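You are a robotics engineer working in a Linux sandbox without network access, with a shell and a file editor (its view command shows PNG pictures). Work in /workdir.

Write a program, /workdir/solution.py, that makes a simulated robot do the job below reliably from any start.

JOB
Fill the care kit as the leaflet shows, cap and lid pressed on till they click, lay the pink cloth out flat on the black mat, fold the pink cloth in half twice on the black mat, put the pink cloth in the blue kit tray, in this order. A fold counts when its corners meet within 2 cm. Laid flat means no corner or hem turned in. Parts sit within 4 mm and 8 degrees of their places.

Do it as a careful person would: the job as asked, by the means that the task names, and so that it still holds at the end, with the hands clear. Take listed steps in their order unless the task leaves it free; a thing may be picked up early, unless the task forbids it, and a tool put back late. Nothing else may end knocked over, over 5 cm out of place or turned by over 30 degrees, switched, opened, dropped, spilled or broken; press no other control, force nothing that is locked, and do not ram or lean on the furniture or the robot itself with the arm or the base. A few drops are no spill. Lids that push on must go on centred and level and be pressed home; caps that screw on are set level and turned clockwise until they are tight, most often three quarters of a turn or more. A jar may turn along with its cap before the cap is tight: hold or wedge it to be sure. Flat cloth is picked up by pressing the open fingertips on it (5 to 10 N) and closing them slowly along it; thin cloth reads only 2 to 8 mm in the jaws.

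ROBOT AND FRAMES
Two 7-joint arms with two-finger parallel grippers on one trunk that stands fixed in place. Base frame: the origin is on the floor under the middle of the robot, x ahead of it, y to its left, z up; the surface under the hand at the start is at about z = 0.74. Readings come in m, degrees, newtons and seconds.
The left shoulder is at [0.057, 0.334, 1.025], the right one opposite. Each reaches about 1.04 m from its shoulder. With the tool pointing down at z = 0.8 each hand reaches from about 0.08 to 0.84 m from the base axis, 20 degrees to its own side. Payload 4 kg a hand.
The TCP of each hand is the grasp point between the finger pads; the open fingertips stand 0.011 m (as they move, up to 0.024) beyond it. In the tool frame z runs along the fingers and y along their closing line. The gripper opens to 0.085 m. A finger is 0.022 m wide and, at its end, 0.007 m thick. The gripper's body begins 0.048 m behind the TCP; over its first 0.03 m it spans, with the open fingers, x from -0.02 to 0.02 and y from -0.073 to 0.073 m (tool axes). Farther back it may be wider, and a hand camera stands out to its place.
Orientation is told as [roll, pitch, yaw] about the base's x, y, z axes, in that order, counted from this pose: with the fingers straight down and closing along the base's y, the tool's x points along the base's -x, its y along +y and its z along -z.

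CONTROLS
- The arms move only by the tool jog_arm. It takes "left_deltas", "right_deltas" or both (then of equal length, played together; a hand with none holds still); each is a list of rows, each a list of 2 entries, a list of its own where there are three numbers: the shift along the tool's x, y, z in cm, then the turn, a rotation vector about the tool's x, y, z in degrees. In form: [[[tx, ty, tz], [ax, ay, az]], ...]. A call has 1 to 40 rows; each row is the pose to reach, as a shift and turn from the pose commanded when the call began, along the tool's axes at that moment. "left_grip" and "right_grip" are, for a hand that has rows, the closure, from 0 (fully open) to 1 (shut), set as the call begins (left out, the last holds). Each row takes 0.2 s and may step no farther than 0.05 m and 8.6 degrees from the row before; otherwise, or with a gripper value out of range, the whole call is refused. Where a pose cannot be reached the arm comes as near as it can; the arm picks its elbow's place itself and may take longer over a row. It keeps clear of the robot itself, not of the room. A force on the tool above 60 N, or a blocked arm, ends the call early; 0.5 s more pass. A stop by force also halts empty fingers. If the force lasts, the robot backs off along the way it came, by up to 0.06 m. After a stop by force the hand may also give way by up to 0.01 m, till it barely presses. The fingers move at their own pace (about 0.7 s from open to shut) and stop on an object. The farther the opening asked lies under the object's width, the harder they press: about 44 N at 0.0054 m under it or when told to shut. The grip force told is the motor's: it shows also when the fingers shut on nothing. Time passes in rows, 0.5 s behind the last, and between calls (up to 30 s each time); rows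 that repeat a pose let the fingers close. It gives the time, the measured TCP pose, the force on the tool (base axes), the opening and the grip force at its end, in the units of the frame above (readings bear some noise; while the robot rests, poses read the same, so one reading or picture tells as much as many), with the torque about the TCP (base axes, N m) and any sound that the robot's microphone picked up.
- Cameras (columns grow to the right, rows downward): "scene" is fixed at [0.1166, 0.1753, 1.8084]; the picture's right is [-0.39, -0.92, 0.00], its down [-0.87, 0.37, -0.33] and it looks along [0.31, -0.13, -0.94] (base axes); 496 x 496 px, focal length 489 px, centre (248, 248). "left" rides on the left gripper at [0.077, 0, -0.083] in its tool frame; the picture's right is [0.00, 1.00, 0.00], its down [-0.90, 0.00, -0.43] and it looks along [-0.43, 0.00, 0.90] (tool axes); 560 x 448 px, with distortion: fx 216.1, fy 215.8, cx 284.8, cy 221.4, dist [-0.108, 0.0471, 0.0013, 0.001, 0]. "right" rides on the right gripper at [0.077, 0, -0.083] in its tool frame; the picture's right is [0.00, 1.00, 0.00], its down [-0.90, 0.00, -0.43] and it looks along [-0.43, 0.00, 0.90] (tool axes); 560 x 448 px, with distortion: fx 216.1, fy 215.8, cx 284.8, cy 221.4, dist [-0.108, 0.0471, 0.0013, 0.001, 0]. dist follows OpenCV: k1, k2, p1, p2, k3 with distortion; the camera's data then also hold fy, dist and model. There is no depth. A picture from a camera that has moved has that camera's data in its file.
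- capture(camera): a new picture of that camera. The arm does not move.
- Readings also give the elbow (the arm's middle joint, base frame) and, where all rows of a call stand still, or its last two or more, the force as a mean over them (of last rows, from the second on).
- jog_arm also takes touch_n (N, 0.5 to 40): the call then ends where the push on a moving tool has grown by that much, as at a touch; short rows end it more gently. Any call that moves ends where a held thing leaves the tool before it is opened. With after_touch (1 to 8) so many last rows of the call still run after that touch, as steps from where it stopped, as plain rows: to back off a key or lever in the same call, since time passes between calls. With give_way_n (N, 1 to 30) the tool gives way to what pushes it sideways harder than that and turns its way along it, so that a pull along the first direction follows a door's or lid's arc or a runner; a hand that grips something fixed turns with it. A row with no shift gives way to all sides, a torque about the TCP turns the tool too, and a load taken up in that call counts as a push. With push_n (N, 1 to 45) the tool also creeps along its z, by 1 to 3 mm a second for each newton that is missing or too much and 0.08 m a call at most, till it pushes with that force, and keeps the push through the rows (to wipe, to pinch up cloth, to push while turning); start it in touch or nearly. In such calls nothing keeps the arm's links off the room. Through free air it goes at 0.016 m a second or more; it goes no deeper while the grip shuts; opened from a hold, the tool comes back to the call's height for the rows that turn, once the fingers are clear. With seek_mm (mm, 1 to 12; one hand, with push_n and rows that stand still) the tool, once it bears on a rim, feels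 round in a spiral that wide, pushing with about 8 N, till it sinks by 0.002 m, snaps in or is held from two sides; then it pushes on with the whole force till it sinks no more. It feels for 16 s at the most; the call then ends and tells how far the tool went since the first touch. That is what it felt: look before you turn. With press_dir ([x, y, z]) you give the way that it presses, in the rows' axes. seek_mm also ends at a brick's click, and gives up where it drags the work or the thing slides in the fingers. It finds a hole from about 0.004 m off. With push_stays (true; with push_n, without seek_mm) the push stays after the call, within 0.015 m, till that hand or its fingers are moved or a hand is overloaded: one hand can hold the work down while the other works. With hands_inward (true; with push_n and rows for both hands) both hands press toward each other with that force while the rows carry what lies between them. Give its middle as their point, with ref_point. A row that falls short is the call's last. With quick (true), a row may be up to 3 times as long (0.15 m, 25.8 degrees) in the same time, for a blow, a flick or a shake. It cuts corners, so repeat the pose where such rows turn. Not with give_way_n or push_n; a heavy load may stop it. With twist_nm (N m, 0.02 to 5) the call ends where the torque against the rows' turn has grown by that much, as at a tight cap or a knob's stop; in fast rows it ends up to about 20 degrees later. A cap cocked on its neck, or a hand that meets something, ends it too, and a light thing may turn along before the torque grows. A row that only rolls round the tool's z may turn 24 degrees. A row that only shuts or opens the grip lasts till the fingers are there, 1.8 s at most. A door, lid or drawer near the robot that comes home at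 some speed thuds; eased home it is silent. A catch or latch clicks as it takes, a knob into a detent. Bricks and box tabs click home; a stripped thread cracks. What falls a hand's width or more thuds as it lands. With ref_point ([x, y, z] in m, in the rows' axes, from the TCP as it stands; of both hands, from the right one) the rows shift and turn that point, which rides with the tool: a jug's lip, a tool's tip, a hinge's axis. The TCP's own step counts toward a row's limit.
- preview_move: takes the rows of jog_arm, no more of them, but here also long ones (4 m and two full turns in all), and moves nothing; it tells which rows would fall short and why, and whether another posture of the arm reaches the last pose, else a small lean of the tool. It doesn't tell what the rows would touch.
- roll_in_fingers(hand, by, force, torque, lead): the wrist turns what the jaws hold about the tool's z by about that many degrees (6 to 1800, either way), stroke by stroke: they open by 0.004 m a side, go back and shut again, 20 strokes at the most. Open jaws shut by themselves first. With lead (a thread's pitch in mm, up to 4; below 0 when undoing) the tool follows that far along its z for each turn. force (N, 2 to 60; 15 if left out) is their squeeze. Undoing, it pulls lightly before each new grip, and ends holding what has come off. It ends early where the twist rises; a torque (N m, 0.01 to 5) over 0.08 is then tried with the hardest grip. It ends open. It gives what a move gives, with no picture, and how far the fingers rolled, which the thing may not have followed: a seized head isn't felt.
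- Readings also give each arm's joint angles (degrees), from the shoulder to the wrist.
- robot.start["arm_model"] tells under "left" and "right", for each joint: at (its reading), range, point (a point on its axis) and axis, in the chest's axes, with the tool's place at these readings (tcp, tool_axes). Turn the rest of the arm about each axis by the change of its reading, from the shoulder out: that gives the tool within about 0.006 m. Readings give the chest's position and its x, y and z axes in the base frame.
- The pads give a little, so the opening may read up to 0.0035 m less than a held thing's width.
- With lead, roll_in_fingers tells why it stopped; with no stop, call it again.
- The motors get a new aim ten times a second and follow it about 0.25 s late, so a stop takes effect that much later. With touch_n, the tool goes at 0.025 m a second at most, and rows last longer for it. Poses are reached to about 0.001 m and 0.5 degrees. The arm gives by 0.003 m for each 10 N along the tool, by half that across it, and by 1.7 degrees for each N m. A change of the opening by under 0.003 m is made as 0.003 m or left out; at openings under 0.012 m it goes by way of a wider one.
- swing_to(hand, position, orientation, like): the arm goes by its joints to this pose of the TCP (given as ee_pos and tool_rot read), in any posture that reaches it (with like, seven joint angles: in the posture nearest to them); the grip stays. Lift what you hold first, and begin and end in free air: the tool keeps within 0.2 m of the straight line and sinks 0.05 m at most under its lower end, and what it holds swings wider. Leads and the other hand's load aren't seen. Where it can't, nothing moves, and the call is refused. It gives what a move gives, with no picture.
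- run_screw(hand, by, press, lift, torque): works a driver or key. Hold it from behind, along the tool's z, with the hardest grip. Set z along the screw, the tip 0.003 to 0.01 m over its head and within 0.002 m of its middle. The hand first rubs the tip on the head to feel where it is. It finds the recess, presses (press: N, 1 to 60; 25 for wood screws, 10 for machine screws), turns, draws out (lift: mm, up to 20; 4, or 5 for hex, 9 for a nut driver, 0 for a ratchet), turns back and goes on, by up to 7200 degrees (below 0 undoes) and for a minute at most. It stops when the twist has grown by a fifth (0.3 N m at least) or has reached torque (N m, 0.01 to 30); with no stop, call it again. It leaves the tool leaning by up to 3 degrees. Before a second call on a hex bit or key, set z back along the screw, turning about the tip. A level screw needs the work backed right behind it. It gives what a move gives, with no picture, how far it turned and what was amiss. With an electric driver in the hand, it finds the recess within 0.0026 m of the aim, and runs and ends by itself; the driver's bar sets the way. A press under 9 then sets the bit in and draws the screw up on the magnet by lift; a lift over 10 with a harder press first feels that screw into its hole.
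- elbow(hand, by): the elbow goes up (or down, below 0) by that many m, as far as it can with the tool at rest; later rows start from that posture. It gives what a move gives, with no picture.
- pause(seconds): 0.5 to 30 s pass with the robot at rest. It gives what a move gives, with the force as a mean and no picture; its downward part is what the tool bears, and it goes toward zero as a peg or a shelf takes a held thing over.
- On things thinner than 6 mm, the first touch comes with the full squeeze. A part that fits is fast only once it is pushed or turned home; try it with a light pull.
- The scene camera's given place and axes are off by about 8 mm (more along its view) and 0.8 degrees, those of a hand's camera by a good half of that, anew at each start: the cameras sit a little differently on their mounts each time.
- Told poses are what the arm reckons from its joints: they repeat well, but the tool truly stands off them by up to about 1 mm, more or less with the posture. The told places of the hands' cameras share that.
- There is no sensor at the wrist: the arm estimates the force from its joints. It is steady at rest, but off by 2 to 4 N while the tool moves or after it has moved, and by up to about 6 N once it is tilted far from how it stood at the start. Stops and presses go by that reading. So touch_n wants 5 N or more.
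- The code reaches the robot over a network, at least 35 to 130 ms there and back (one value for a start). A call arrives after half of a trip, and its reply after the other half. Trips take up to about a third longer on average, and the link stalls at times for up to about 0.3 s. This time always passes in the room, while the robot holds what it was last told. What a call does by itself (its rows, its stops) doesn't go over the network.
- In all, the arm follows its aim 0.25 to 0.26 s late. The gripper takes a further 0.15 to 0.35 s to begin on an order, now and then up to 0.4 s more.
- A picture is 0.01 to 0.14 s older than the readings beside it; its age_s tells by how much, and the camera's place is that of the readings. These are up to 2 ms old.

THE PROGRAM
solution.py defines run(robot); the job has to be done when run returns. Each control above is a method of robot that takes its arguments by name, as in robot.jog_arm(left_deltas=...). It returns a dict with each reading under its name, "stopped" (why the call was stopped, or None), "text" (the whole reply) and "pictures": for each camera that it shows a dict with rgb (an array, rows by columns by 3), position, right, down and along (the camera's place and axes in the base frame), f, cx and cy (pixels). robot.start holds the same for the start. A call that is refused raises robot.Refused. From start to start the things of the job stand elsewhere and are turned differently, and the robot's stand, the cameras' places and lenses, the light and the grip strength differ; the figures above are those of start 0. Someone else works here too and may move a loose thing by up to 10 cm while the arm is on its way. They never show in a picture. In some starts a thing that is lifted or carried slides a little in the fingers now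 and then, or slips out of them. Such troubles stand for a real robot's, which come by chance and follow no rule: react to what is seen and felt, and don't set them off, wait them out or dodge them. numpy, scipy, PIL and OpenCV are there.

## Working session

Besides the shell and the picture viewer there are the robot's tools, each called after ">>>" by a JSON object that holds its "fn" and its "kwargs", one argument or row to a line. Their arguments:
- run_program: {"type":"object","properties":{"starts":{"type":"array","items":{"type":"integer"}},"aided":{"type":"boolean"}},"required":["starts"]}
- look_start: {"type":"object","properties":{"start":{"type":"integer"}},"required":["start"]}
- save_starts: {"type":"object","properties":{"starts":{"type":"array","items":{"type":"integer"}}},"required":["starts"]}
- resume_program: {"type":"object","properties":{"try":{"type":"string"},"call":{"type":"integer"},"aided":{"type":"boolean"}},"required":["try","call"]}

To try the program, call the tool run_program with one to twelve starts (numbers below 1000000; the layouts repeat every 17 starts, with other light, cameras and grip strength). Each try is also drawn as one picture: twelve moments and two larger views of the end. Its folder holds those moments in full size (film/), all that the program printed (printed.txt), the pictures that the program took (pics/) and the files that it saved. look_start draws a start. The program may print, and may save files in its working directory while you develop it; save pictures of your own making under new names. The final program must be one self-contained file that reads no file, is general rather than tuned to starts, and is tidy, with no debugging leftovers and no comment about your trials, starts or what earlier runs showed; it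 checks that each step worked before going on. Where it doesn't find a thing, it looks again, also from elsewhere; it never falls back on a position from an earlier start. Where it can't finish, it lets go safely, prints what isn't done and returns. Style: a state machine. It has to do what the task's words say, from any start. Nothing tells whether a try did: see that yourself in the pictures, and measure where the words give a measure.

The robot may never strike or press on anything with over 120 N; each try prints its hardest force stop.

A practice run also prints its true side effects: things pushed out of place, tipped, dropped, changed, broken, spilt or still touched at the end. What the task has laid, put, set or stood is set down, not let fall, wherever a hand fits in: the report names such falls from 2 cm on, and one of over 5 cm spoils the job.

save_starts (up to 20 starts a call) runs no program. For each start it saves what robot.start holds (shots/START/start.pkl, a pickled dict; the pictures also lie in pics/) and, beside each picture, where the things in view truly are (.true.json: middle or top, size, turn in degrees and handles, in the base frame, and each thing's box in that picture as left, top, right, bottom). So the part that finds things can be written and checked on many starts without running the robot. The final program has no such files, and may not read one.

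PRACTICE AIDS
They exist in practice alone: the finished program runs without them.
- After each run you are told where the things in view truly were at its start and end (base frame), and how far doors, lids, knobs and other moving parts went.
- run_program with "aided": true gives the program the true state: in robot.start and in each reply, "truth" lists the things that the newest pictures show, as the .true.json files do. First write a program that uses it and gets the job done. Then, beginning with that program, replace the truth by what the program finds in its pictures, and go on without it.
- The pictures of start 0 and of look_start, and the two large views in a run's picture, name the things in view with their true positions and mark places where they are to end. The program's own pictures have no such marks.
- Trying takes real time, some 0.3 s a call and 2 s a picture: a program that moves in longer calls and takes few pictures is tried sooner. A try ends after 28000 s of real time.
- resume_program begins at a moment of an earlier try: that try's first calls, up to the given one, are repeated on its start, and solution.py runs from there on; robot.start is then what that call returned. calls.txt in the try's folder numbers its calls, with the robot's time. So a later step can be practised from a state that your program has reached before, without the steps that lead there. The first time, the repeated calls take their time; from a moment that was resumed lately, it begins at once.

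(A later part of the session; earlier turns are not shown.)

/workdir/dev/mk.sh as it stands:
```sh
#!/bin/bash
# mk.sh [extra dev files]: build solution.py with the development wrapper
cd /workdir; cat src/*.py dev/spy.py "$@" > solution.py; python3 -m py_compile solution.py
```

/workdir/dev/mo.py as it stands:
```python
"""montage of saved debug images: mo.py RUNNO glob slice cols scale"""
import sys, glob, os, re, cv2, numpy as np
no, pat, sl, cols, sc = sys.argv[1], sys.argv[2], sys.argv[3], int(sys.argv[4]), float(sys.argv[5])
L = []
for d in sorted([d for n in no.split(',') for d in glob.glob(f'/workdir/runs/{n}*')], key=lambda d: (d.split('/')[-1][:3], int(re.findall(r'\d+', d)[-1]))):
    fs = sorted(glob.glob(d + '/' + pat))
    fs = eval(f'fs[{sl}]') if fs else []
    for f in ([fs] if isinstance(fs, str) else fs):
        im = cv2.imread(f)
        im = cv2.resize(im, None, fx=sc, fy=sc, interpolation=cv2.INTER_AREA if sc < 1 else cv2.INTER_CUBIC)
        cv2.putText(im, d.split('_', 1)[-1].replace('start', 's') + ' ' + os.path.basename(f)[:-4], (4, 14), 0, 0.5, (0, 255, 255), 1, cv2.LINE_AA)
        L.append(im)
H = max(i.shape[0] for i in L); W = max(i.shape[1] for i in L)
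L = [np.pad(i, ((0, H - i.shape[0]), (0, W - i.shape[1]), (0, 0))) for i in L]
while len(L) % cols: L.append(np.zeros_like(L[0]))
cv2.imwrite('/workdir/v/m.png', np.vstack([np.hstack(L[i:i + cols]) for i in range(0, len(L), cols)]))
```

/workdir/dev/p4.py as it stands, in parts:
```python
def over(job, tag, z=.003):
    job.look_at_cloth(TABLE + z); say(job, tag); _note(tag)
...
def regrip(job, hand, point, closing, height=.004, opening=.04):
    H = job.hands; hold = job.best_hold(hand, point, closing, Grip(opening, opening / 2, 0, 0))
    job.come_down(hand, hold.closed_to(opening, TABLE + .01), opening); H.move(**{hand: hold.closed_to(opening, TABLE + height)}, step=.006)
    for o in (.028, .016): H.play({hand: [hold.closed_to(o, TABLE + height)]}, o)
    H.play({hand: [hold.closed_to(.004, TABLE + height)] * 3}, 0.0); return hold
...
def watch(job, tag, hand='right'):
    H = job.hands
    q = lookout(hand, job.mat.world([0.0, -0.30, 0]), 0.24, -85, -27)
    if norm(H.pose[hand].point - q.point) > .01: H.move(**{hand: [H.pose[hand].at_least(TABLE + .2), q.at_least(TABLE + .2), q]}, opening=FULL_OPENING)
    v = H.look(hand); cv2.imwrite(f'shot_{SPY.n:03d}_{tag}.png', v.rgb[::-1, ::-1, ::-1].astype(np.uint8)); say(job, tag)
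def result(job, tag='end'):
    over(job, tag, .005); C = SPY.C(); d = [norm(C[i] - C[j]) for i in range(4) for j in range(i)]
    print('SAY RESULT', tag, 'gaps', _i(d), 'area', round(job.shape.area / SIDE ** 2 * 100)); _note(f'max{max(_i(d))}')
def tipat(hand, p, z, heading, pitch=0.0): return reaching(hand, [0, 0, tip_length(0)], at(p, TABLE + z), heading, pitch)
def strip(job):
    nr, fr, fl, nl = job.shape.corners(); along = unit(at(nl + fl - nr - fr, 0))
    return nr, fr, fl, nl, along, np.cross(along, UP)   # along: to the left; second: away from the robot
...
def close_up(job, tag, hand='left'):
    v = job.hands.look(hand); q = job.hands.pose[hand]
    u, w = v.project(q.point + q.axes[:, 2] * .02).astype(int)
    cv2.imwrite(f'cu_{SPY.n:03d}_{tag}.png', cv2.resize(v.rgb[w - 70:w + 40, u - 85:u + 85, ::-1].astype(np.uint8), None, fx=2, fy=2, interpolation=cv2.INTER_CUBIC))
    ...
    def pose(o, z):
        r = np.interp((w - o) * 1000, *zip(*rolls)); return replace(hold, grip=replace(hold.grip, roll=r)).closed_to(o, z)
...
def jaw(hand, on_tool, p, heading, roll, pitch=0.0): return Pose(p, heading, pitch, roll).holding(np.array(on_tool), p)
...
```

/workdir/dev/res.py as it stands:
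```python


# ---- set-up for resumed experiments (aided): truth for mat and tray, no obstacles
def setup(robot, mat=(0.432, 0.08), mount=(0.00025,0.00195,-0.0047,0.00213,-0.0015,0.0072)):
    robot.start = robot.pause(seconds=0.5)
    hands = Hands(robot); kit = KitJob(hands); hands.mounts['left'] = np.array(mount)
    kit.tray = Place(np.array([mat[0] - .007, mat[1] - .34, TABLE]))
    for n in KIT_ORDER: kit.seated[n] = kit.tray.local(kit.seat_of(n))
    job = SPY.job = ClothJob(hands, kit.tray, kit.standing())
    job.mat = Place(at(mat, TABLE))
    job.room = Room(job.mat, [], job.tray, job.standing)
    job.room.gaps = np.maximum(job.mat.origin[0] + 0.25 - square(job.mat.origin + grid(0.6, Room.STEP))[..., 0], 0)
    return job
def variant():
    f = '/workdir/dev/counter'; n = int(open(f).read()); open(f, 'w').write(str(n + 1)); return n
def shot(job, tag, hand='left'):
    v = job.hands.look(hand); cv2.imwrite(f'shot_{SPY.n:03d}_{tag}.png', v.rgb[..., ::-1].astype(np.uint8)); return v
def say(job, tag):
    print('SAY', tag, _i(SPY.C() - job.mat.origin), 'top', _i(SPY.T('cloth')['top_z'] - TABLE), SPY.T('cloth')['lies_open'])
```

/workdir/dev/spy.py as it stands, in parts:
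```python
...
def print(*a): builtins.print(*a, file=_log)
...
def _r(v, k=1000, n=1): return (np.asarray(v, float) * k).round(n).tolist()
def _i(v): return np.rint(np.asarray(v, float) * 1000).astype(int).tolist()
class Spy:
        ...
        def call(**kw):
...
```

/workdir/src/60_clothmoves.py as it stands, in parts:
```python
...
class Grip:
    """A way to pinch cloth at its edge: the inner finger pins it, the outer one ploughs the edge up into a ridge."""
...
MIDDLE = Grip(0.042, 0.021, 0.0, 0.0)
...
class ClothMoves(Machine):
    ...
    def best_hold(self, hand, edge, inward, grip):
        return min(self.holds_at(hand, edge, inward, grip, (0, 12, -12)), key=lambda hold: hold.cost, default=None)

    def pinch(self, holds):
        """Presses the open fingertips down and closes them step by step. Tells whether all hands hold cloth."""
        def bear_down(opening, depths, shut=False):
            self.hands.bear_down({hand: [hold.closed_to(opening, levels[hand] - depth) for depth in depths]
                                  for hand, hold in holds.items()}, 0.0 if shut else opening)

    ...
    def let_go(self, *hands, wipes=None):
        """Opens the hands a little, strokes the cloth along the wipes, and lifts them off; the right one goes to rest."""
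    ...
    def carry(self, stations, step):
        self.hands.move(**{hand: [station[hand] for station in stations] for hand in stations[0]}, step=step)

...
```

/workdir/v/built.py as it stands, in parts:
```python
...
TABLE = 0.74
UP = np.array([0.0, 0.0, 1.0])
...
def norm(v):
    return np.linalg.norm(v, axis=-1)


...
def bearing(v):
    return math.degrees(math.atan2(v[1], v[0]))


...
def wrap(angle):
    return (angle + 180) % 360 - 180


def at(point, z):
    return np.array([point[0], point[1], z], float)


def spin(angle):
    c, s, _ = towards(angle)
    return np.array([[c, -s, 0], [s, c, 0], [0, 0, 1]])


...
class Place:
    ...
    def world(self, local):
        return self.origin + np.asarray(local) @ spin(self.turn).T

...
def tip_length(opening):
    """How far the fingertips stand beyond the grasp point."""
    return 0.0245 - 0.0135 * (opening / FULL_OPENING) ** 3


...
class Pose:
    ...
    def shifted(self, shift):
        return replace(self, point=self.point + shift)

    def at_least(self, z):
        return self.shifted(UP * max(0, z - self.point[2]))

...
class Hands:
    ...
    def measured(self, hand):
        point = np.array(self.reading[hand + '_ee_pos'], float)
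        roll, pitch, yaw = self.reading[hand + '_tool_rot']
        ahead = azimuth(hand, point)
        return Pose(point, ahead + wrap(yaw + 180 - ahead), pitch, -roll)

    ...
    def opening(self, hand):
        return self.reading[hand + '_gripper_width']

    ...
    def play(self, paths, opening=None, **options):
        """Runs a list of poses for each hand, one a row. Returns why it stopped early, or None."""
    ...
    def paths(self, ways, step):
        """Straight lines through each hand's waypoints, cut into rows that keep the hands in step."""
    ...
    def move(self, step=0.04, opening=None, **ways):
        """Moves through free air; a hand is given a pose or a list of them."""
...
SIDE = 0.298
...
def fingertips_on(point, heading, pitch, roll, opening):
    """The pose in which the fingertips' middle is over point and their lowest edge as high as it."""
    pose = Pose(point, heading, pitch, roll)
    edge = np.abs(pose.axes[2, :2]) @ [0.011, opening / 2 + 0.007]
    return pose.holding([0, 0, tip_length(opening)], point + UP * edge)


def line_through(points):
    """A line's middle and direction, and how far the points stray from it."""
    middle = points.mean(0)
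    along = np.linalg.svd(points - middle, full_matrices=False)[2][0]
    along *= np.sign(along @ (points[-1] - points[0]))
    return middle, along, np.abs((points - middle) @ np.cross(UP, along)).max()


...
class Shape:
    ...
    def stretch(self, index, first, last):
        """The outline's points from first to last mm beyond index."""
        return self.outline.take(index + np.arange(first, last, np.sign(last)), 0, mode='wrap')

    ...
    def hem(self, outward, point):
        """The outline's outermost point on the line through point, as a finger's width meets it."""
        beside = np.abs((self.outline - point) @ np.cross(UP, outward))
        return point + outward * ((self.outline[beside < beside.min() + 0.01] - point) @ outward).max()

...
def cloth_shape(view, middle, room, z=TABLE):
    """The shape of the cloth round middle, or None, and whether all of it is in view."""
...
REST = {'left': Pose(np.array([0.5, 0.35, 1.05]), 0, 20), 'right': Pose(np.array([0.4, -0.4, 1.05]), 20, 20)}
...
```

View /workdir/v/m.png

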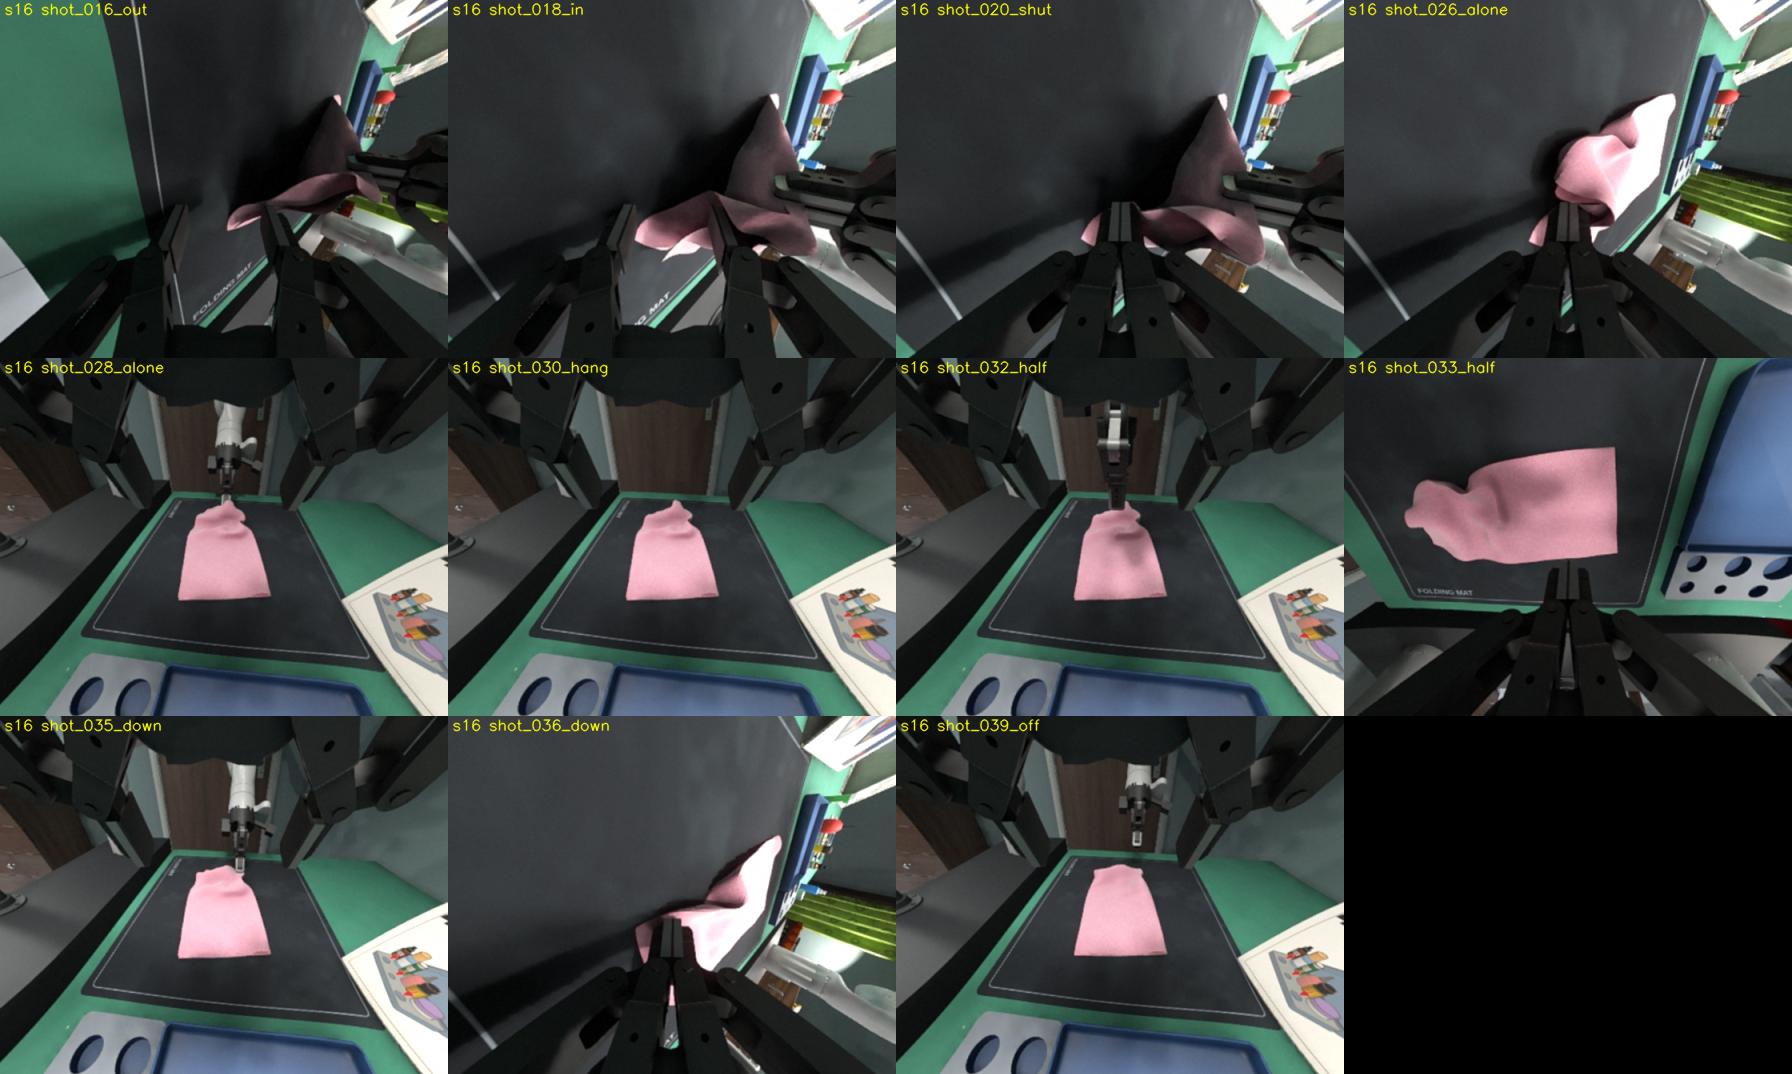

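```bash
cd /workdir && cat > dev/e25.py <<'E'
def _run(robot):
    job = setup(robot); H = job.hands; T = [0, 0, tip_length(0)]; c = np.array([.5, .1, .93])
    def pair(gap, rl, rr, dz=0, dx=0): return dict(left=jaw('left', T, c + [dx / 2, gap / 2, dz / 2], 0, -rl), right=jaw('right', T, c - [dx / 2, gap / 2, dz / 2], 0, rr))
    H.move(left=pair(.2, 40, 40)['left'], opening=0.0); H.move(**pair(.12, 40, 40), opening=0.0)
    for rl, rr, dz, dx in ((40, 40, 0, 0), (30, 30, 0, 0), (50, 50, 0, 0), (25, 55, .012, 0), (40, 40, 0, .03)):
        H.move(**pair(.16 if rl + rr < 70 else .1, rl, rr, dz, dx))
        gaps = np.arange(.1, .004, -.005); call = {}
        for h in ('left', 'right'):
            now = H.pose[h]
            call[h + '_deltas'] = [[((q.point - now.point) @ now.axes * 100).tolist(), [0, 0, 0]] for q in [pair(g, rl, rr, dz, dx)[h] for g in gaps]]
        out = robot.r.preview_move(**call); print('SAY', (rl, rr, dz, dx), out['text'][:420].replace('\n', ' | '))
    H.move(**pair(.06, 40, 40))
    for g in (.04, .03, .022, .016):
        s = H.play(H.paths(pair(g, 40, 40), .005)); print('SAY real', g, s, _r(H.measured('left').tip - H.measured('right').tip), H.reading['left_force'], H.reading['text'][-200:].replace('\n', ' | ') if s else '')
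        if s: break
    shot(job, 'near')
E
dev/mk.sh dev/res.py dev/p4.py dev/e25.py; rm -f v/m.png
```

```text
(no output)
```

>>> {"fn": "resume_program", "kwargs": {
  "try": "052_start16",
  "call": 101,
  "aided": true
}}

```text
start 16: the program ran to its end; ended at 240 s after 19 calls; force stops 0; side effects: none; picture: runs/062_start16/film.png
truly, at the start (base frame, m): blue mist bottle middle [0.272, -0.573, 0.784], turned 11.0 degrees; red dust blower middle [0.515, -0.448, 0.784], turned 177.0 degrees; silver polish tin middle [0.275, -0.458, 0.755], turned -63.0 degrees; brown dropper bottle middle [0.399, -0.407, 0.774], turned 155.0 degrees; green swab tube middle [0.582, -0.399, 0.773], turned -68.0 degrees; yellow port brush middle [0.44, -0.506, 0.77], turned -65.0 degrees; orange pump cap middle [0.391, -0.458, 0.754], turned -70.0 degrees; purple tin lid middle [0.362, -0.528, 0.745], turned 7.0 degrees; pink cloth middle [0.716, 0.1, 0.761], its own corners [[0.788, 0.025, 0.748], [0.738, 0.111, 0.743], [0.696, 0.21, 0.741], [0.672, 0.021, 0.742]], 29% lying open; black mat top [0.432, 0.08, 0.74], turned -90.0 degrees; kit case top [0.472, -0.26, 0.744], turned -90.0 degrees; blue kit tray middle [0.425, -0.26, 0.752], turned -90.0 degrees; pocketed middle frame middle [0.447, -0.675, 0.756], turned -90.0 degrees; care kit leaflet middle [0.731, -0.249, 0.873], turned -84.0 degrees; wide parts rest middle [0.447, -0.725, 0.746], turned -90.0 degrees
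truly, at the end (base frame, m): blue mist bottle middle [0.272, -0.573, 0.784], turned 11.0 degrees; red dust blower middle [0.515, -0.448, 0.784], turned 177.0 degrees; silver polish tin middle [0.275, -0.458, 0.755], turned -63.0 degrees; brown dropper bottle middle [0.399, -0.407, 0.774], turned 155.0 degrees; green swab tube middle [0.582, -0.399, 0.773], turned -68.0 degrees; yellow port brush middle [0.44, -0.506, 0.77], turned -65.0 degrees; orange pump cap middle [0.391, -0.458, 0.754], turned -70.0 degrees; purple tin lid middle [0.362, -0.528, 0.745], turned 7.0 degrees; pink cloth middle [0.414, 0.073, 0.743], its own corners [[0.347, -0.078, 0.743], [0.344, -0.07, 0.741], [0.358, 0.223, 0.741], [0.347, 0.219, 0.744]], 49% lying open; black mat top [0.432, 0.08, 0.74], turned -90.0 degrees; kit case top [0.472, -0.26, 0.744], turned -90.0 degrees; blue kit tray middle [0.425, -0.26, 0.752], turned -90.0 degrees; care kit leaflet middle [0.731, -0.249, 0.873], turned -84.0 degrees
```

```bash
cd /workdir; grep -h SAY runs/062*/log.txt | cut -c1-520
```

```text
SAY (40, 40, 0, 0) every row is in reach
SAY (30, 30, 0, 0) every row is in reach
SAY (50, 50, 0, 0) every row is in reach
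SAY (25, 55, 0.012, 0) every row is in reach
SAY (40, 40, 0, 0.03) every row is in reach
SAY real 0.04 None [0.6, 40.5, -0.3] [0.3, -0.4, 3.4] 
SAY real 0.03 None [0.8, 30.5, -0.4] [0.1, 0.0, 4.1] 
SAY real 0.022 None [-0.0, 21.7, 0.4] [-0.1, -0.6, 4.5] 
SAY real 0.016 None [-0.0, 16.3, 0.2] [-0.4, -1.2, 3.9] 
```

```bash
cd /workdir && cat >> dev/p4.py <<'E'
def scene(job, tag):
    p = job.hands.robot.capture(camera='scene')['pictures']['scene']; d = job.hands.pose['left'].tip - np.array(p['position'])
    u, w = (np.array([d @ p['right'], d @ p['down']]) / (d @ p['along']) * p['f'] + [p['cx'], p['cy']]).astype(int)
    cv2.imwrite(f'shot_{SPY.n:03d}_{tag}.png', cv2.resize(p['rgb'][max(0, w - 90):w + 90, max(0, u - 112):u + 113, ::-1], (560, 448), interpolation=cv2.INTER_CUBIC))
def book(job, g=.018, top=.175, drag=.04, rise=.014, back=15, wipe=.02, film=True):
    H = job.hands; T = [0, 0, tip_length(0)]; tips = {h: H.pose[h].tip for h in ('left', 'right')}
    a = norm(tips['left'] - tips['right']) / 2; end = job.mat.world([-.02, -.09, 0]); begin = end + [0, .13 + drag, 0]
    def both(c, gap, phi=90, roll=40, dz=0.0, tw=0.0):
        return {h: jaw(h, T, c + [0, s * gap / 2, dz * (s > 0)], -s * (90 - phi), -s * roll + tw) for h, s in (('left', 1), ('right', -1))}
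    c = at(begin + [0, .02, 0], TABLE + top)
    job.carry([both(c, 2 * a - .003, 0, 0)], .02)
    job.carry([both(c, 2 * a * f + g * (f < .5), phi, roll) for phi, f, roll in ((20, .96, 5), (45, .8, 20), (70, .48, 35), (90, 0, 40))], .012); say(job, 'closed'); film and shot(job, 'closed')
    job.carry([both(at(begin, TABLE + .128), g), both(at(begin, TABLE + .07) - [0, .07, 0], g, dz=rise / 2, tw=5)], .015); say(job, 'half'); film and shot(job, 'half')
    job.carry([both(at(end, TABLE + .02) + [0, .025, 0], g, dz=rise, tw=5), both(at(end, TABLE + .008), g, dz=rise, tw=5)], .012); say(job, 'down'); film and shot(job, 'down')
    r = H.pose['right']; H.play({'right': [r] * 2}, .012)
    H.move(right=[r.shifted([0, -.03, 0]), r.shifted([0, -.05, .04]), r.shifted([0, -.1, .16])], step=.01); say(job, 'right off'); film and shot(job, 'roff'); film and watch(job, 'roff')
    l = H.pose['left']; H.move(left=jaw('left', T, at(r.tip, TABLE + .012), 0, back), step=.006); say(job, 'left down'); film and watch(job, 'ldown')
    l = H.pose['left']; H.play({'left': [l] * 2}, .02); H.move(left=[l.shifted([0, -wipe, 0]), l.shifted([0, -wipe - .01, .05])], step=.008); film and watch(job, 'off')
    if not film: H.move(right=REST['right'])
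    result(job)
E
cat > dev/e24.py <<'E'
def _run(robot):
    job = setup(robot); book(job)
E
dev/mk.sh dev/res.py dev/p4.py dev/e24.py; rm -f v/m.png
```

```text
(no output)
```

>>> {"fn": "resume_program", "kwargs": {
  "try": "052_start16",
  "call": 92,
  "aided": true
}}

```text
start 16: the program crashed; ended at 238 s after 19 calls; force stops 0; side effects: none; picture: runs/063_start16/film.png
truly, at the start (base frame, m): blue mist bottle middle [0.272, -0.573, 0.784], turned 11.0 degrees; red dust blower middle [0.515, -0.448, 0.784], turned 177.0 degrees; silver polish tin middle [0.275, -0.458, 0.755], turned -63.0 degrees; brown dropper bottle middle [0.399, -0.407, 0.774], turned 155.0 degrees; green swab tube middle [0.582, -0.399, 0.773], turned -68.0 degrees; yellow port brush middle [0.44, -0.506, 0.77], turned -65.0 degrees; orange pump cap middle [0.391, -0.458, 0.754], turned -70.0 degrees; purple tin lid middle [0.362, -0.528, 0.745], turned 7.0 degrees; pink cloth middle [0.716, 0.1, 0.761], its own corners [[0.788, 0.025, 0.748], [0.738, 0.111, 0.743], [0.696, 0.21, 0.741], [0.672, 0.021, 0.742]], 29% lying open; black mat top [0.432, 0.08, 0.74], turned -90.0 degrees; kit case top [0.472, -0.26, 0.744], turned -90.0 degrees; blue kit tray middle [0.425, -0.26, 0.752], turned -90.0 degrees; pocketed middle frame middle [0.447, -0.675, 0.756], turned -90.0 degrees; care kit leaflet middle [0.731, -0.249, 0.873], turned -84.0 degrees; wide parts rest middle [0.447, -0.725, 0.746], turned -90.0 degrees
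truly, at the end (base frame, m): blue mist bottle middle [0.272, -0.573, 0.784], turned 11.0 degrees; red dust blower middle [0.515, -0.448, 0.784], turned 177.0 degrees; silver polish tin middle [0.275, -0.458, 0.755], turned -63.0 degrees; brown dropper bottle middle [0.399, -0.407, 0.774], turned 155.0 degrees; green swab tube middle [0.582, -0.399, 0.773], turned -68.0 degrees; yellow port brush middle [0.44, -0.506, 0.77], turned -65.0 degrees; orange pump cap middle [0.391, -0.458, 0.754], turned -70.0 degrees; purple tin lid middle [0.362, -0.528, 0.745], turned 7.0 degrees; pink cloth middle [0.417, 0.038, 0.747], its own corners [[0.341, 0.098, 0.741], [0.37, 0.089, 0.74], [0.344, 0.099, 0.742], [0.332, 0.057, 0.741]], 25% lying open; black mat top [0.432, 0.08, 0.74], turned -90.0 degrees; kit case top [0.472, -0.26, 0.744], turned -90.0 degrees; blue kit tray middle [0.425, -0.26, 0.752], turned -90.0 degrees; care kit leaflet middle [0.731, -0.249, 0.873], turned -84.0 degrees
Traceback (most recent call last):
  File "solution.py", line 1561, in run
    try: _run(SPY)
         ~~~~^^^^^
  File "solution.py", line 1727, in _run
    job = setup(robot); book(job)
                        ~~~~^^^^^
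  File "solution.py", line 1723, in book
    l = H.pose['left']; H.play({'left': [l] * 2}, .02); H.move(left=[l.shifted([0, -wipe, 0]), l.shifted([0, -wipe - .01, .05])], step=.008); film and watch(job, 'off')
                                                        ~~~~~~^^^^^^^^^^^^^^^^^^^^^^^^^^^^^^^^^^^^^^^^^^^^^^^^^^^^^^^^^^^^^^^^^^^^^^^^^^^^^^
  File "solution.py", line 243, in move
    raise Interrupted(stopped)
<run_path>.Interrupted: the hand fell short
```

```bash
cd /workdir; grep -h SAY runs/063*/log.txt | cut -c1-150; cp runs/063*/dbg_*.png runs/063_start16/shot_999_top.png; python3 dev/mo.py 063 'shot*_*_*' ':' 4 0.8
```

```text
SAY closed [[-84, 74, 61], [-58, 60, 46], [-106, 111, 72], [-104, 93, 116]] top 193 0.1
SAY half [[-90, 79, 1], [-59, 55, 1], [-68, 87, 1], [-77, 46, 0]] top 92 0.2
SAY down [[-91, 18, 2], [-62, 9, 0], [-83, 32, 1], [-99, -23, 1]] top 36 0.25
SAY right off [[-91, 18, 2], [-62, 9, 0], [-83, 32, 1], [-99, -23, 1]] top 36 0.26
SAY roff [[-91, 18, 2], [-62, 9, 0], [-83, 32, 1], [-99, -23, 1]] top 36 0.26
SAY left down [[-91, 18, 1], [-62, 9, 0], [-89, 20, 1], [-99, -24, 1]] top 29 0.24
SAY ldown [[-91, 18, 1], [-62, 9, 0], [-89, 20, 1], [-99, -24, 1]] top 29 0.24cp: cannot stat 'runs/063*/dbg_*.png': No such file or directory
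```

View /workdir/v/m.png

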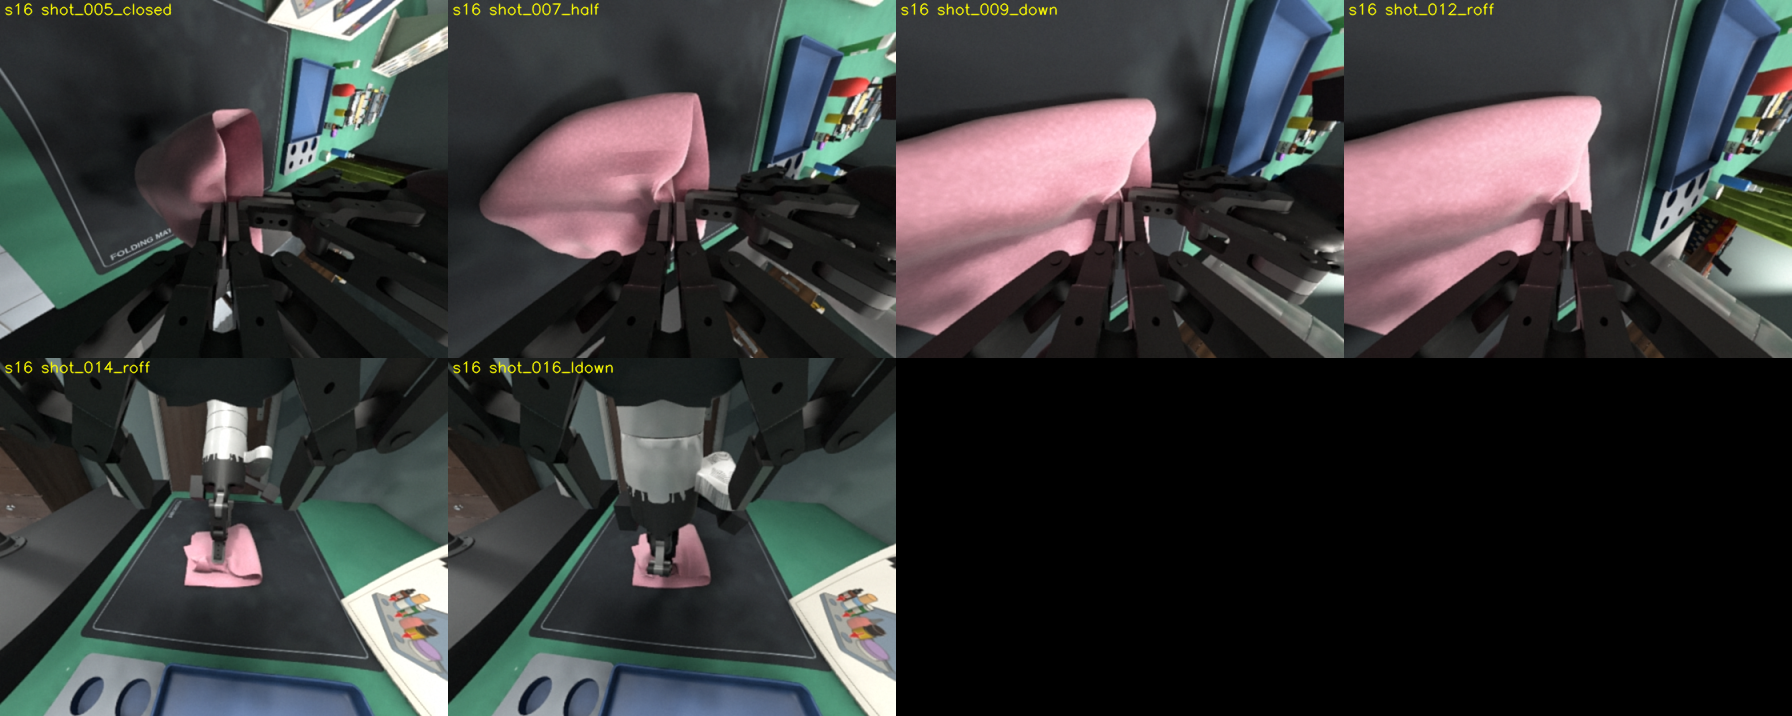

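```bash
cd /workdir
cat >> dev/p4.py <<'E'
WIDE = Grip(0.072, 0.003, 1.2)
def slay4(job, side=1, grip=WIDE, where=0.5, wipe=.06, wz=.010, drag=.03, film=True):
    H = job.hands; nr, fr, fl, nl, along, far = strip(job); out = along * side; n, f = (nl, fl) if side > 0 else (nr, fr)
    edge = job.shape.hem(out, n + (f - n) * where); d = (edge - n) @ far; flap = grip.opening - grip.outside
    hold = job.best_hold('left', edge, -out, grip); job.pinch({'left': hold}); say(job, f'pinched {H.opening("left")}'); film and close_up(job, 'shut')
    p = at(H.pose['left'].tip, TABLE); hd = hold.pose.heading; L = SIDE - flap; h = SIDE / 2 - flap
    def go(pts, step=.02): H.move(left=[tipat('left', p + out * y, z, hd) for y, z in pts], step=step)
    go([(0, .04), (-.02, .15), (0, L + .025)]); say(job, f'hang {H.opening("left")}'); film and watch(job, 'hang')
    go([(.025, L + .02), (0, L - .01), (-.04 - drag, L - .05), (-.11 - drag, h + .035), (-.135 - drag, h + .012)], .015); say(job, 'half'); v = shot(job, 'half')
    shape, _ = cloth_shape(v, job.mat.origin, job.room, TABLE + .002)
    t = min(shape.tips, key=lambda t: t.point @ (far - out))
    _, a, _ = line_through(shape.stretch(t.index, 10 * side, 90 * side)); a = -a   # long open edge, toward the end
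    _, e, _ = line_through(shape.stretch(t.index, -10 * side, -100 * side))
    turn = wrap(bearing(a + np.cross(UP, e) * side) - bearing(out)); o2, f2 = spin(turn) @ out, spin(turn) @ far
    print('SAY free end', _i(t.point - job.mat.origin), 'turn', round(turn, 1), round(wrap(bearing(a) - bearing(out)), 1), round(wrap(bearing(e) - bearing(far)), 1))
    q = at(t.point, TABLE) + f2 * d - o2 * flap
    H.move(left=[tipat('left', q - o2 * y, z, hd + turn) for y, z in ((.05, .075), (.015, .04), (0, wz))], step=.012); say(job, 'down'); film and watch(job, 'down')
    job.let_go('left', wipes={'left': o2 * wipe}); film and watch(job, 'off'); H.move(right=REST['right']); result(job)
E
cat > dev/e24.py <<'E'
def _run(robot):
    job = setup(robot); v = variant(); print('SAY variant', v)
    over(job, 'start'); slay4(job, [1, -1][v], film=v == 0)
E
echo 0 > dev/counter; dev/mk.sh dev/res.py dev/p4.py dev/e24.py; rm -f v/m.png
```

```text
(no output)
```

>>> {"fn": "resume_program", "kwargs": {
  "try": "052_start16",
  "call": 101,
  "aided": true
}}

```text
start 16: the program ran to its end; ended at 276 s after 32 calls; force stops 0; side effects: none; picture: runs/064_start16/film.png
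truly, at the start (base frame, m): blue mist bottle middle [0.272, -0.573, 0.784], turned 11.0 degrees; red dust blower middle [0.515, -0.448, 0.784], turned 177.0 degrees; silver polish tin middle [0.275, -0.458, 0.755], turned -63.0 degrees; brown dropper bottle middle [0.399, -0.407, 0.774], turned 155.0 degrees; green swab tube middle [0.582, -0.399, 0.773], turned -68.0 degrees; yellow port brush middle [0.44, -0.506, 0.77], turned -65.0 degrees; orange pump cap middle [0.391, -0.458, 0.754], turned -70.0 degrees; purple tin lid middle [0.362, -0.528, 0.745], turned 7.0 degrees; pink cloth middle [0.716, 0.1, 0.761], its own corners [[0.788, 0.025, 0.748], [0.738, 0.111, 0.743], [0.696, 0.21, 0.741], [0.672, 0.021, 0.742]], 29% lying open; black mat top [0.432, 0.08, 0.74], turned -90.0 degrees; kit case top [0.472, -0.26, 0.744], turned -90.0 degrees; blue kit tray middle [0.425, -0.26, 0.752], turned -90.0 degrees; pocketed middle frame middle [0.447, -0.675, 0.756], turned -90.0 degrees; care kit leaflet middle [0.731, -0.249, 0.873], turned -84.0 degrees; wide parts rest middle [0.447, -0.725, 0.746], turned -90.0 degrees
truly, at the end (base frame, m): blue mist bottle middle [0.272, -0.573, 0.784], turned 11.0 degrees; red dust blower middle [0.515, -0.448, 0.784], turned 177.0 degrees; silver polish tin middle [0.275, -0.458, 0.755], turned -63.0 degrees; brown dropper bottle middle [0.399, -0.407, 0.774], turned 155.0 degrees; green swab tube middle [0.582, -0.399, 0.773], turned -68.0 degrees; yellow port brush middle [0.44, -0.506, 0.77], turned -65.0 degrees; orange pump cap middle [0.391, -0.458, 0.754], turned -70.0 degrees; purple tin lid middle [0.362, -0.528, 0.745], turned 7.0 degrees; pink cloth middle [0.426, 0.125, 0.746], its own corners [[0.352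, 0.176, 0.741], [0.357, 0.181, 0.745], [0.395, 0.183, 0.74], [0.372, 0.212, 0.741]], 26% lying open; black mat top [0.432, 0.08, 0.74], turned -90.0 degrees; kit case top [0.472, -0.26, 0.744], turned -90.0 degrees; blue kit tray middle [0.425, -0.26, 0.752], turned -90.0 degrees; pocketed middle frame middle [0.447, -0.675, 0.756], turned -90.0 degrees; care kit leaflet middle [0.731, -0.249, 0.873], turned -84.0 degrees
48 start P2.4 24 end max44
```

>>> {"fn": "resume_program", "kwargs": {
  "try": "052_start16",
  "call": 101,
  "aided": true
}}

```text
start 16: the program ran to its end; ended at 267 s after 27 calls; force stops 0; side effects: none; picture: runs/065_start16/film.png
truly, at the start (base frame, m): blue mist bottle middle [0.272, -0.573, 0.784], turned 11.0 degrees; red dust blower middle [0.515, -0.448, 0.784], turned 177.0 degrees; silver polish tin middle [0.275, -0.458, 0.755], turned -63.0 degrees; brown dropper bottle middle [0.399, -0.407, 0.774], turned 155.0 degrees; green swab tube middle [0.582, -0.399, 0.773], turned -68.0 degrees; yellow port brush middle [0.44, -0.506, 0.77], turned -65.0 degrees; orange pump cap middle [0.391, -0.458, 0.754], turned -70.0 degrees; purple tin lid middle [0.362, -0.528, 0.745], turned 7.0 degrees; pink cloth middle [0.716, 0.1, 0.761], its own corners [[0.788, 0.025, 0.748], [0.738, 0.111, 0.743], [0.696, 0.21, 0.741], [0.672, 0.021, 0.742]], 29% lying open; black mat top [0.432, 0.08, 0.74], turned -90.0 degrees; kit case top [0.472, -0.26, 0.744], turned -90.0 degrees; blue kit tray middle [0.425, -0.26, 0.752], turned -90.0 degrees; pocketed middle frame middle [0.447, -0.675, 0.756], turned -90.0 degrees; care kit leaflet middle [0.731, -0.249, 0.873], turned -84.0 degrees; wide parts rest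 middle [0.447, -0.725, 0.746], turned -90.0 degrees
truly, at the end (base frame, m): blue mist bottle middle [0.272, -0.573, 0.784], turned 11.0 degrees; red dust blower middle [0.515, -0.448, 0.784], turned 177.0 degrees; silver polish tin middle [0.275, -0.458, 0.755], turned -63.0 degrees; brown dropper bottle middle [0.399, -0.407, 0.774], turned 155.0 degrees; green swab tube middle [0.582, -0.399, 0.773], turned -68.0 degrees; yellow port brush middle [0.44, -0.506, 0.77], turned -65.0 degrees; orange pump cap middle [0.391, -0.458, 0.754], turned -70.0 degrees; purple tin lid middle [0.362, -0.528, 0.745], turned 7.0 degrees; pink cloth middle [0.419, 0.013, 0.75], its own corners [[0.36, -0.043, 0.755], [0.349, -0.029, 0.752], [0.37, -0.005, 0.74], [0.346, -0.022, 0.741]], 21% lying open; black mat top [0.432, 0.08, 0.74], turned -90.0 degrees; kit case top [0.472, -0.26, 0.744], turned -90.0 degrees; blue kit tray middle [0.425, -0.26, 0.752], turned -90.0 degrees; pocketed middle frame middle [0.447, -0.675, 0.756], turned -90.0 degrees; care kit leaflet middle [0.731, -0.249, 0.873], turned -84.0 degrees; wide parts rest middle [0.447, -0.725, 0.746], turned -90.0 degrees
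48 start P7.3 21 end max42
```

```bash
cd /workdir; grep -h SAY runs/06[45]*/log.txt | cut -c1-150; for d in runs/06[45]*; do cp $(ls $d/dbg_*.png | tail -1) $d/shot_999_top.png; done; python3 dev/mo.py 064,065 'shot*_*_*' ':' 4 0.7
```

```text
SAY variant 0
SAY start [[-85, -158, 3], [-88, -150, 1], [-74, 143, 1], [-85, 139, 4]] top 22 0.49
SAY pinched 0.0024 [[-90, -153, 4], [-88, -150, 1], [-45, 91, 1], [-83, 93, 20]] top 36 0.41
SAY hang 0.0024 [[-77, 57, 12], [-76, 81, 13], [-46, 91, 256], [-77, 99, 271]] top 289 0.06
SAY hang [[-78, 60, 12], [-77, 80, 14], [-46, 91, 256], [-77, 99, 271]] top 289 0.07
SAY half [[-80, 96, 1], [-73, 101, 5], [-41, -74, 94], [-72, -66, 108]] top 127 0.34
SAY free end [-77, 103, 2] turn 2.5 -3.4 8.4
SAY down [[-80, 96, 1], [-74, 100, 5], [-27, 45, 7], [-62, 61, 28]] top 45 0.27
SAY down [[-80, 96, 1], [-74, 100, 5], [-28, 46, 7], [-63, 61, 28]] top 45 0.27
SAY off [[-80, 96, 1], [-75, 101, 5], [-37, 103, 0], [-60, 132, 1]] top 29 0.26
SAY end [[-80, 96, 1], [-75, 101, 5], [-37, 103, 0], [-60, 132, 1]] top 29 0.26
SAY RESULT end gaps [8, 44, 38, 41, 35, 37] area 24
SAY variant 1
SAY start [[-85, -158, 3], [-88, -150, 1], [-74, 143, 1], [-85, 139, 4]] top 22 0.49
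SAY pinched 0.0073 [[-58, -137, 5], [-62, -134, 1], [-74, 143, 1], [-88, 136, 8]] top 32 0.42
SAY hang 0.0032 [[-61, -119, 276], [-70, -122, 252], [-64, -76, 1], [-77, -52, 18]] top 283 0.08
SAY half [[-57, 42, 113], [-73, 41, 89], [-63, -81, 1], [-85, -81, 0]] top 122 0.31
SAY free end [-95, -97, 2] turn 0.5 1.0 -0.0
SAY down [[-51, -59, 20], [-77, -55, 2], [-63, -81, 1], [-85, -81, 0]] top 39 0.25
SAY end [[-72, -123, 15], [-83, -109, 12], [-62, -85, 0], [-86, -102, 1]] top 47 0.21
SAY RESULT end gaps [18, 42, 34, 29, 13, 29] area 21
```

View /workdir/v/m.png

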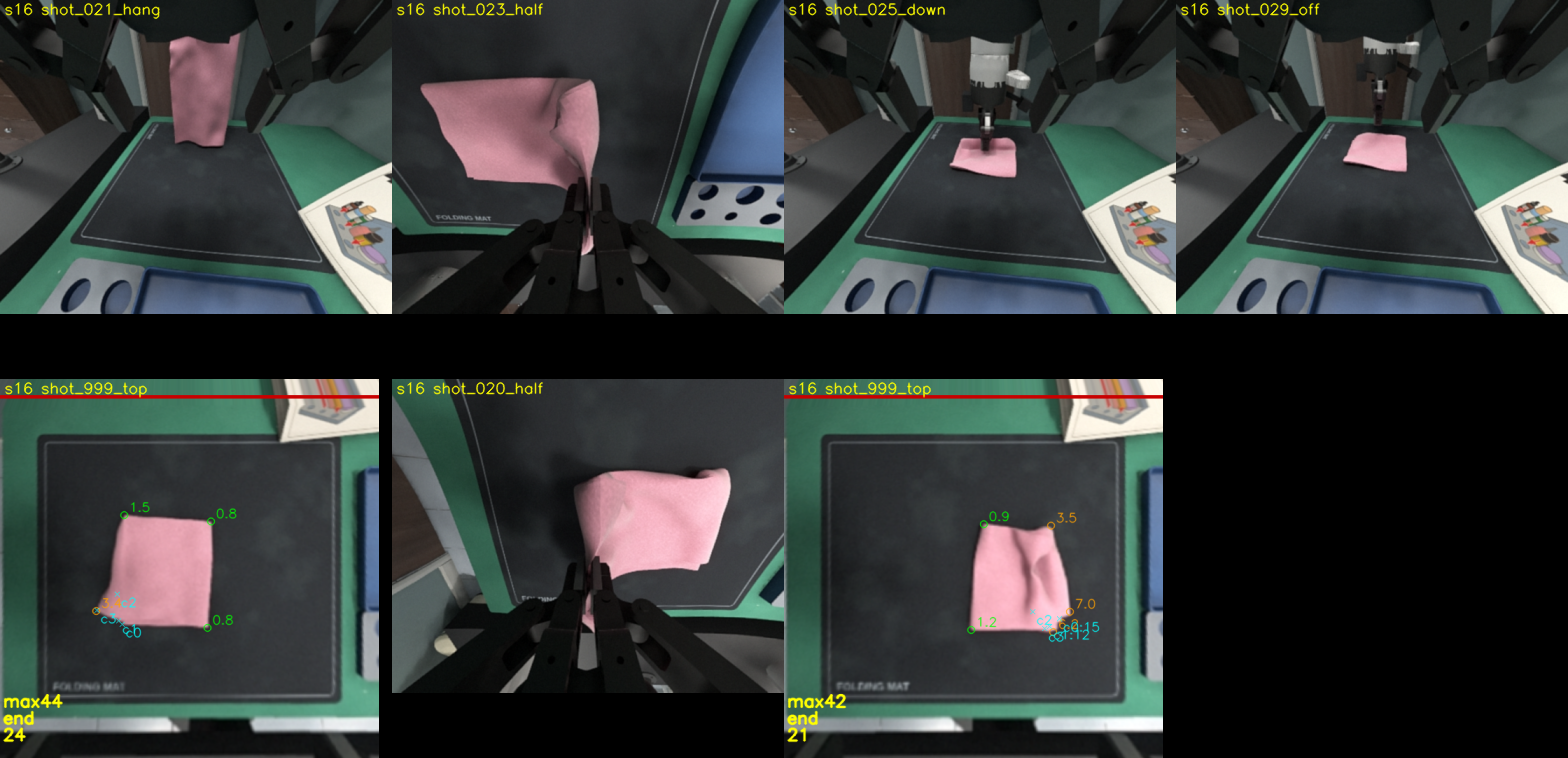

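```bash
cd /workdir
cat >> dev/p4.py <<'E'
def seed(job, inside, lift):
    H = job.hands; nr, fr, fl, nl, along, far = strip(job)
    hold = job.best_hold('left', job.shape.hem(far, (fr + fl) / 2) - far * inside, along, MIDDLE); job.pinch({'left': hold}); say(job, f'seeded {H.opening("left")}')
    q = H.pose['left']
    if lift: H.move(left=[q.shifted(UP * lift), q.shifted(UP * .015)], step=.01); say(job, 'lifted')
    job.let_go('left')
def plough(job, geo, by=.03, w=.075, film=True):
    H = job.hands; nr, fr, fl, nl, along, far = geo
    ends = {'left': ((nl + fl) / 2, along), 'right': ((nr + fr) / 2, -along)}
    def pose(h, d, z): e, o = ends[h]; return fingertips_on(at(e + o * (d + .011), TABLE + z), bearing(-o), 0, 0, w)
    H.move(left=[H.pose['left'].at_least(TABLE + .1), pose('left', .012, .07)], opening=w)
    H.move(right=pose('right', .012, .12), opening=w); H.move(**{h: pose(h, .012, .006) for h in ends}, step=.02)
    H.bear_down(H.paths({h: [pose(h, .012, -.002), pose(h, -by, -.002), pose(h, -by, -.002)] for h in ends}, .004)); say(job, 'ploughed'); film and shot(job, 'ploughed')
    H.move(**{h: [pose(h, -by + .004, .004), pose(h, -by + .02, .1)] for h in ends}, step=.015); H.move(right=REST['right'])
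def ridge_fold(job, geo, w=.06, z=.004, film=True, **kw):
    H = job.hands; nr, fr, fl, nl, along, far = geo; c = (nr + fr + fl + nl) / 4
    hold = regrip(job, 'left', c, along, z, w); say(job, f'gripped {H.opening("left")}'); film and close_up(job, 'grip')
    p = at(H.pose['left'].tip, TABLE); hd = hold.pose.heading; top = .165; drag = .035; end = p - along * .075; begin = end + along * (.125 + drag)
    def go(pts, step=.02): H.move(left=[tipat('left', q, z, hd) for q, z in pts], step=step)
    go([(p, .05), (p, top), (begin + along * .02, top)]); say(job, 'hang'); film and watch(job, 'hang')
    go([(begin, .12), (begin - along * .07, .065), (end + along * .025, .02), (end, .008)], .015); say(job, 'down')
    job.let_go('left', wipes={'left': -along * .025}); H.move(right=REST['right']); result(job)
E
cat > dev/e24.py <<'E'
def _run(robot):
    job = setup(robot); v = variant(); print('SAY variant', v)
    over(job, 'start'); geo = strip(job); seed(job, *[(.075, 0), (.012, .05)][v]); plough(job, geo); over(job, 'ridge'); ridge_fold(job, geo)
E
python3 - <<'E'
s=open('/workdir/dev/p4.py').read()
s=s.replace("for o in (.028, .016): H.play","for o in np.arange(opening - .012, .012, -.012): H.play")
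open('/workdir/dev/p4.py','w').write(s)
E
echo 0 > dev/counter; dev/mk.sh dev/res.py dev/p4.py dev/e24.py; rm -f v/m.png
cat > dev/show.sh <<'E'
#!/bin/bash
# show.sh RUNS(comma) [cols] [scale]: SAY lines and one montage of tagged shots, close-ups and top views in call order
cd /workdir; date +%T
for n in ${1//,/ }; do grep -h SAY runs/$n*/log.txt | cut -c5-150
 for d in runs/$n*; do rm -f $d/z_*; for f in $d/shot_*_*.png $d/cu_*.png $(ls $d/dbg_*.png | tail -n +${4:-2}); do [ -f $f ] && b=$(basename $f) && cp $f $d/z_${b#*_}; done; done; done
python3 dev/mo.py $1 'z_*' ':' ${2:-4} ${3:-0.7}
E
chmod +x dev/show.sh
```

```text
(no output)
```

>>> {"fn": "resume_program", "kwargs": {
  "try": "052_start16",
  "call": 101,
  "aided": true
}}

```text
start 16: the program ran to its end; ended at 304 s after 41 calls; force stops 0; side effects: none; picture: runs/066_start16/film.png
truly, at the start (base frame, m): blue mist bottle middle [0.272, -0.573, 0.784], turned 11.0 degrees; red dust blower middle [0.515, -0.448, 0.784], turned 177.0 degrees; silver polish tin middle [0.275, -0.458, 0.755], turned -63.0 degrees; brown dropper bottle middle [0.399, -0.407, 0.774], turned 155.0 degrees; green swab tube middle [0.582, -0.399, 0.773], turned -68.0 degrees; yellow port brush middle [0.44, -0.506, 0.77], turned -65.0 degrees; orange pump cap middle [0.391, -0.458, 0.754], turned -70.0 degrees; purple tin lid middle [0.362, -0.528, 0.745], turned 7.0 degrees; pink cloth middle [0.716, 0.1, 0.761], its own corners [[0.788, 0.025, 0.748], [0.738, 0.111, 0.743], [0.696, 0.21, 0.741], [0.672, 0.021, 0.742]], 29% lying open; black mat top [0.432, 0.08, 0.74], turned -90.0 degrees; kit case top [0.472, -0.26, 0.744], turned -90.0 degrees; blue kit tray middle [0.425, -0.26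, 0.752], turned -90.0 degrees; pocketed middle frame middle [0.447, -0.675, 0.756], turned -90.0 degrees; care kit leaflet middle [0.731, -0.249, 0.873], turned -84.0 degrees; wide parts rest middle [0.447, -0.725, 0.746], turned -90.0 degrees
truly, at the end (base frame, m): blue mist bottle middle [0.272, -0.573, 0.784], turned 11.0 degrees; red dust blower middle [0.515, -0.448, 0.784], turned 177.0 degrees; silver polish tin middle [0.275, -0.458, 0.755], turned -63.0 degrees; brown dropper bottle middle [0.399, -0.407, 0.774], turned 155.0 degrees; green swab tube middle [0.582, -0.399, 0.773], turned -68.0 degrees; yellow port brush middle [0.44, -0.506, 0.77], turned -65.0 degrees; orange pump cap middle [0.391, -0.458, 0.754], turned -70.0 degrees; purple tin lid middle [0.362, -0.528, 0.745], turned 7.0 degrees; pink cloth middle [0.42, 0.079, 0.756], its own corners [[0.35, 0.104, 0.74], [0.434, 0.063, 0.74], [0.432, 0.171, 0.741], [0.333, 0.121, 0.761]], 27% lying open; black mat top [0.432, 0.08, 0.74], turned -90.0 degrees; kit case top [0.472, -0.26, 0.744], turned -90.0 degrees; blue kit tray middle [0.425, -0.26, 0.752], turned -90.0 degrees; pocketed middle frame middle [0.447, -0.675, 0.756], turned -90.0 degrees; care kit leaflet middle [0.731, -0.249, 0.873], turned -84.0 degrees; wide parts rest middle [0.447, -0.725, 0.746], turned -90.0 degrees
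48 start P2.1 43 ridge 25 end max118
```

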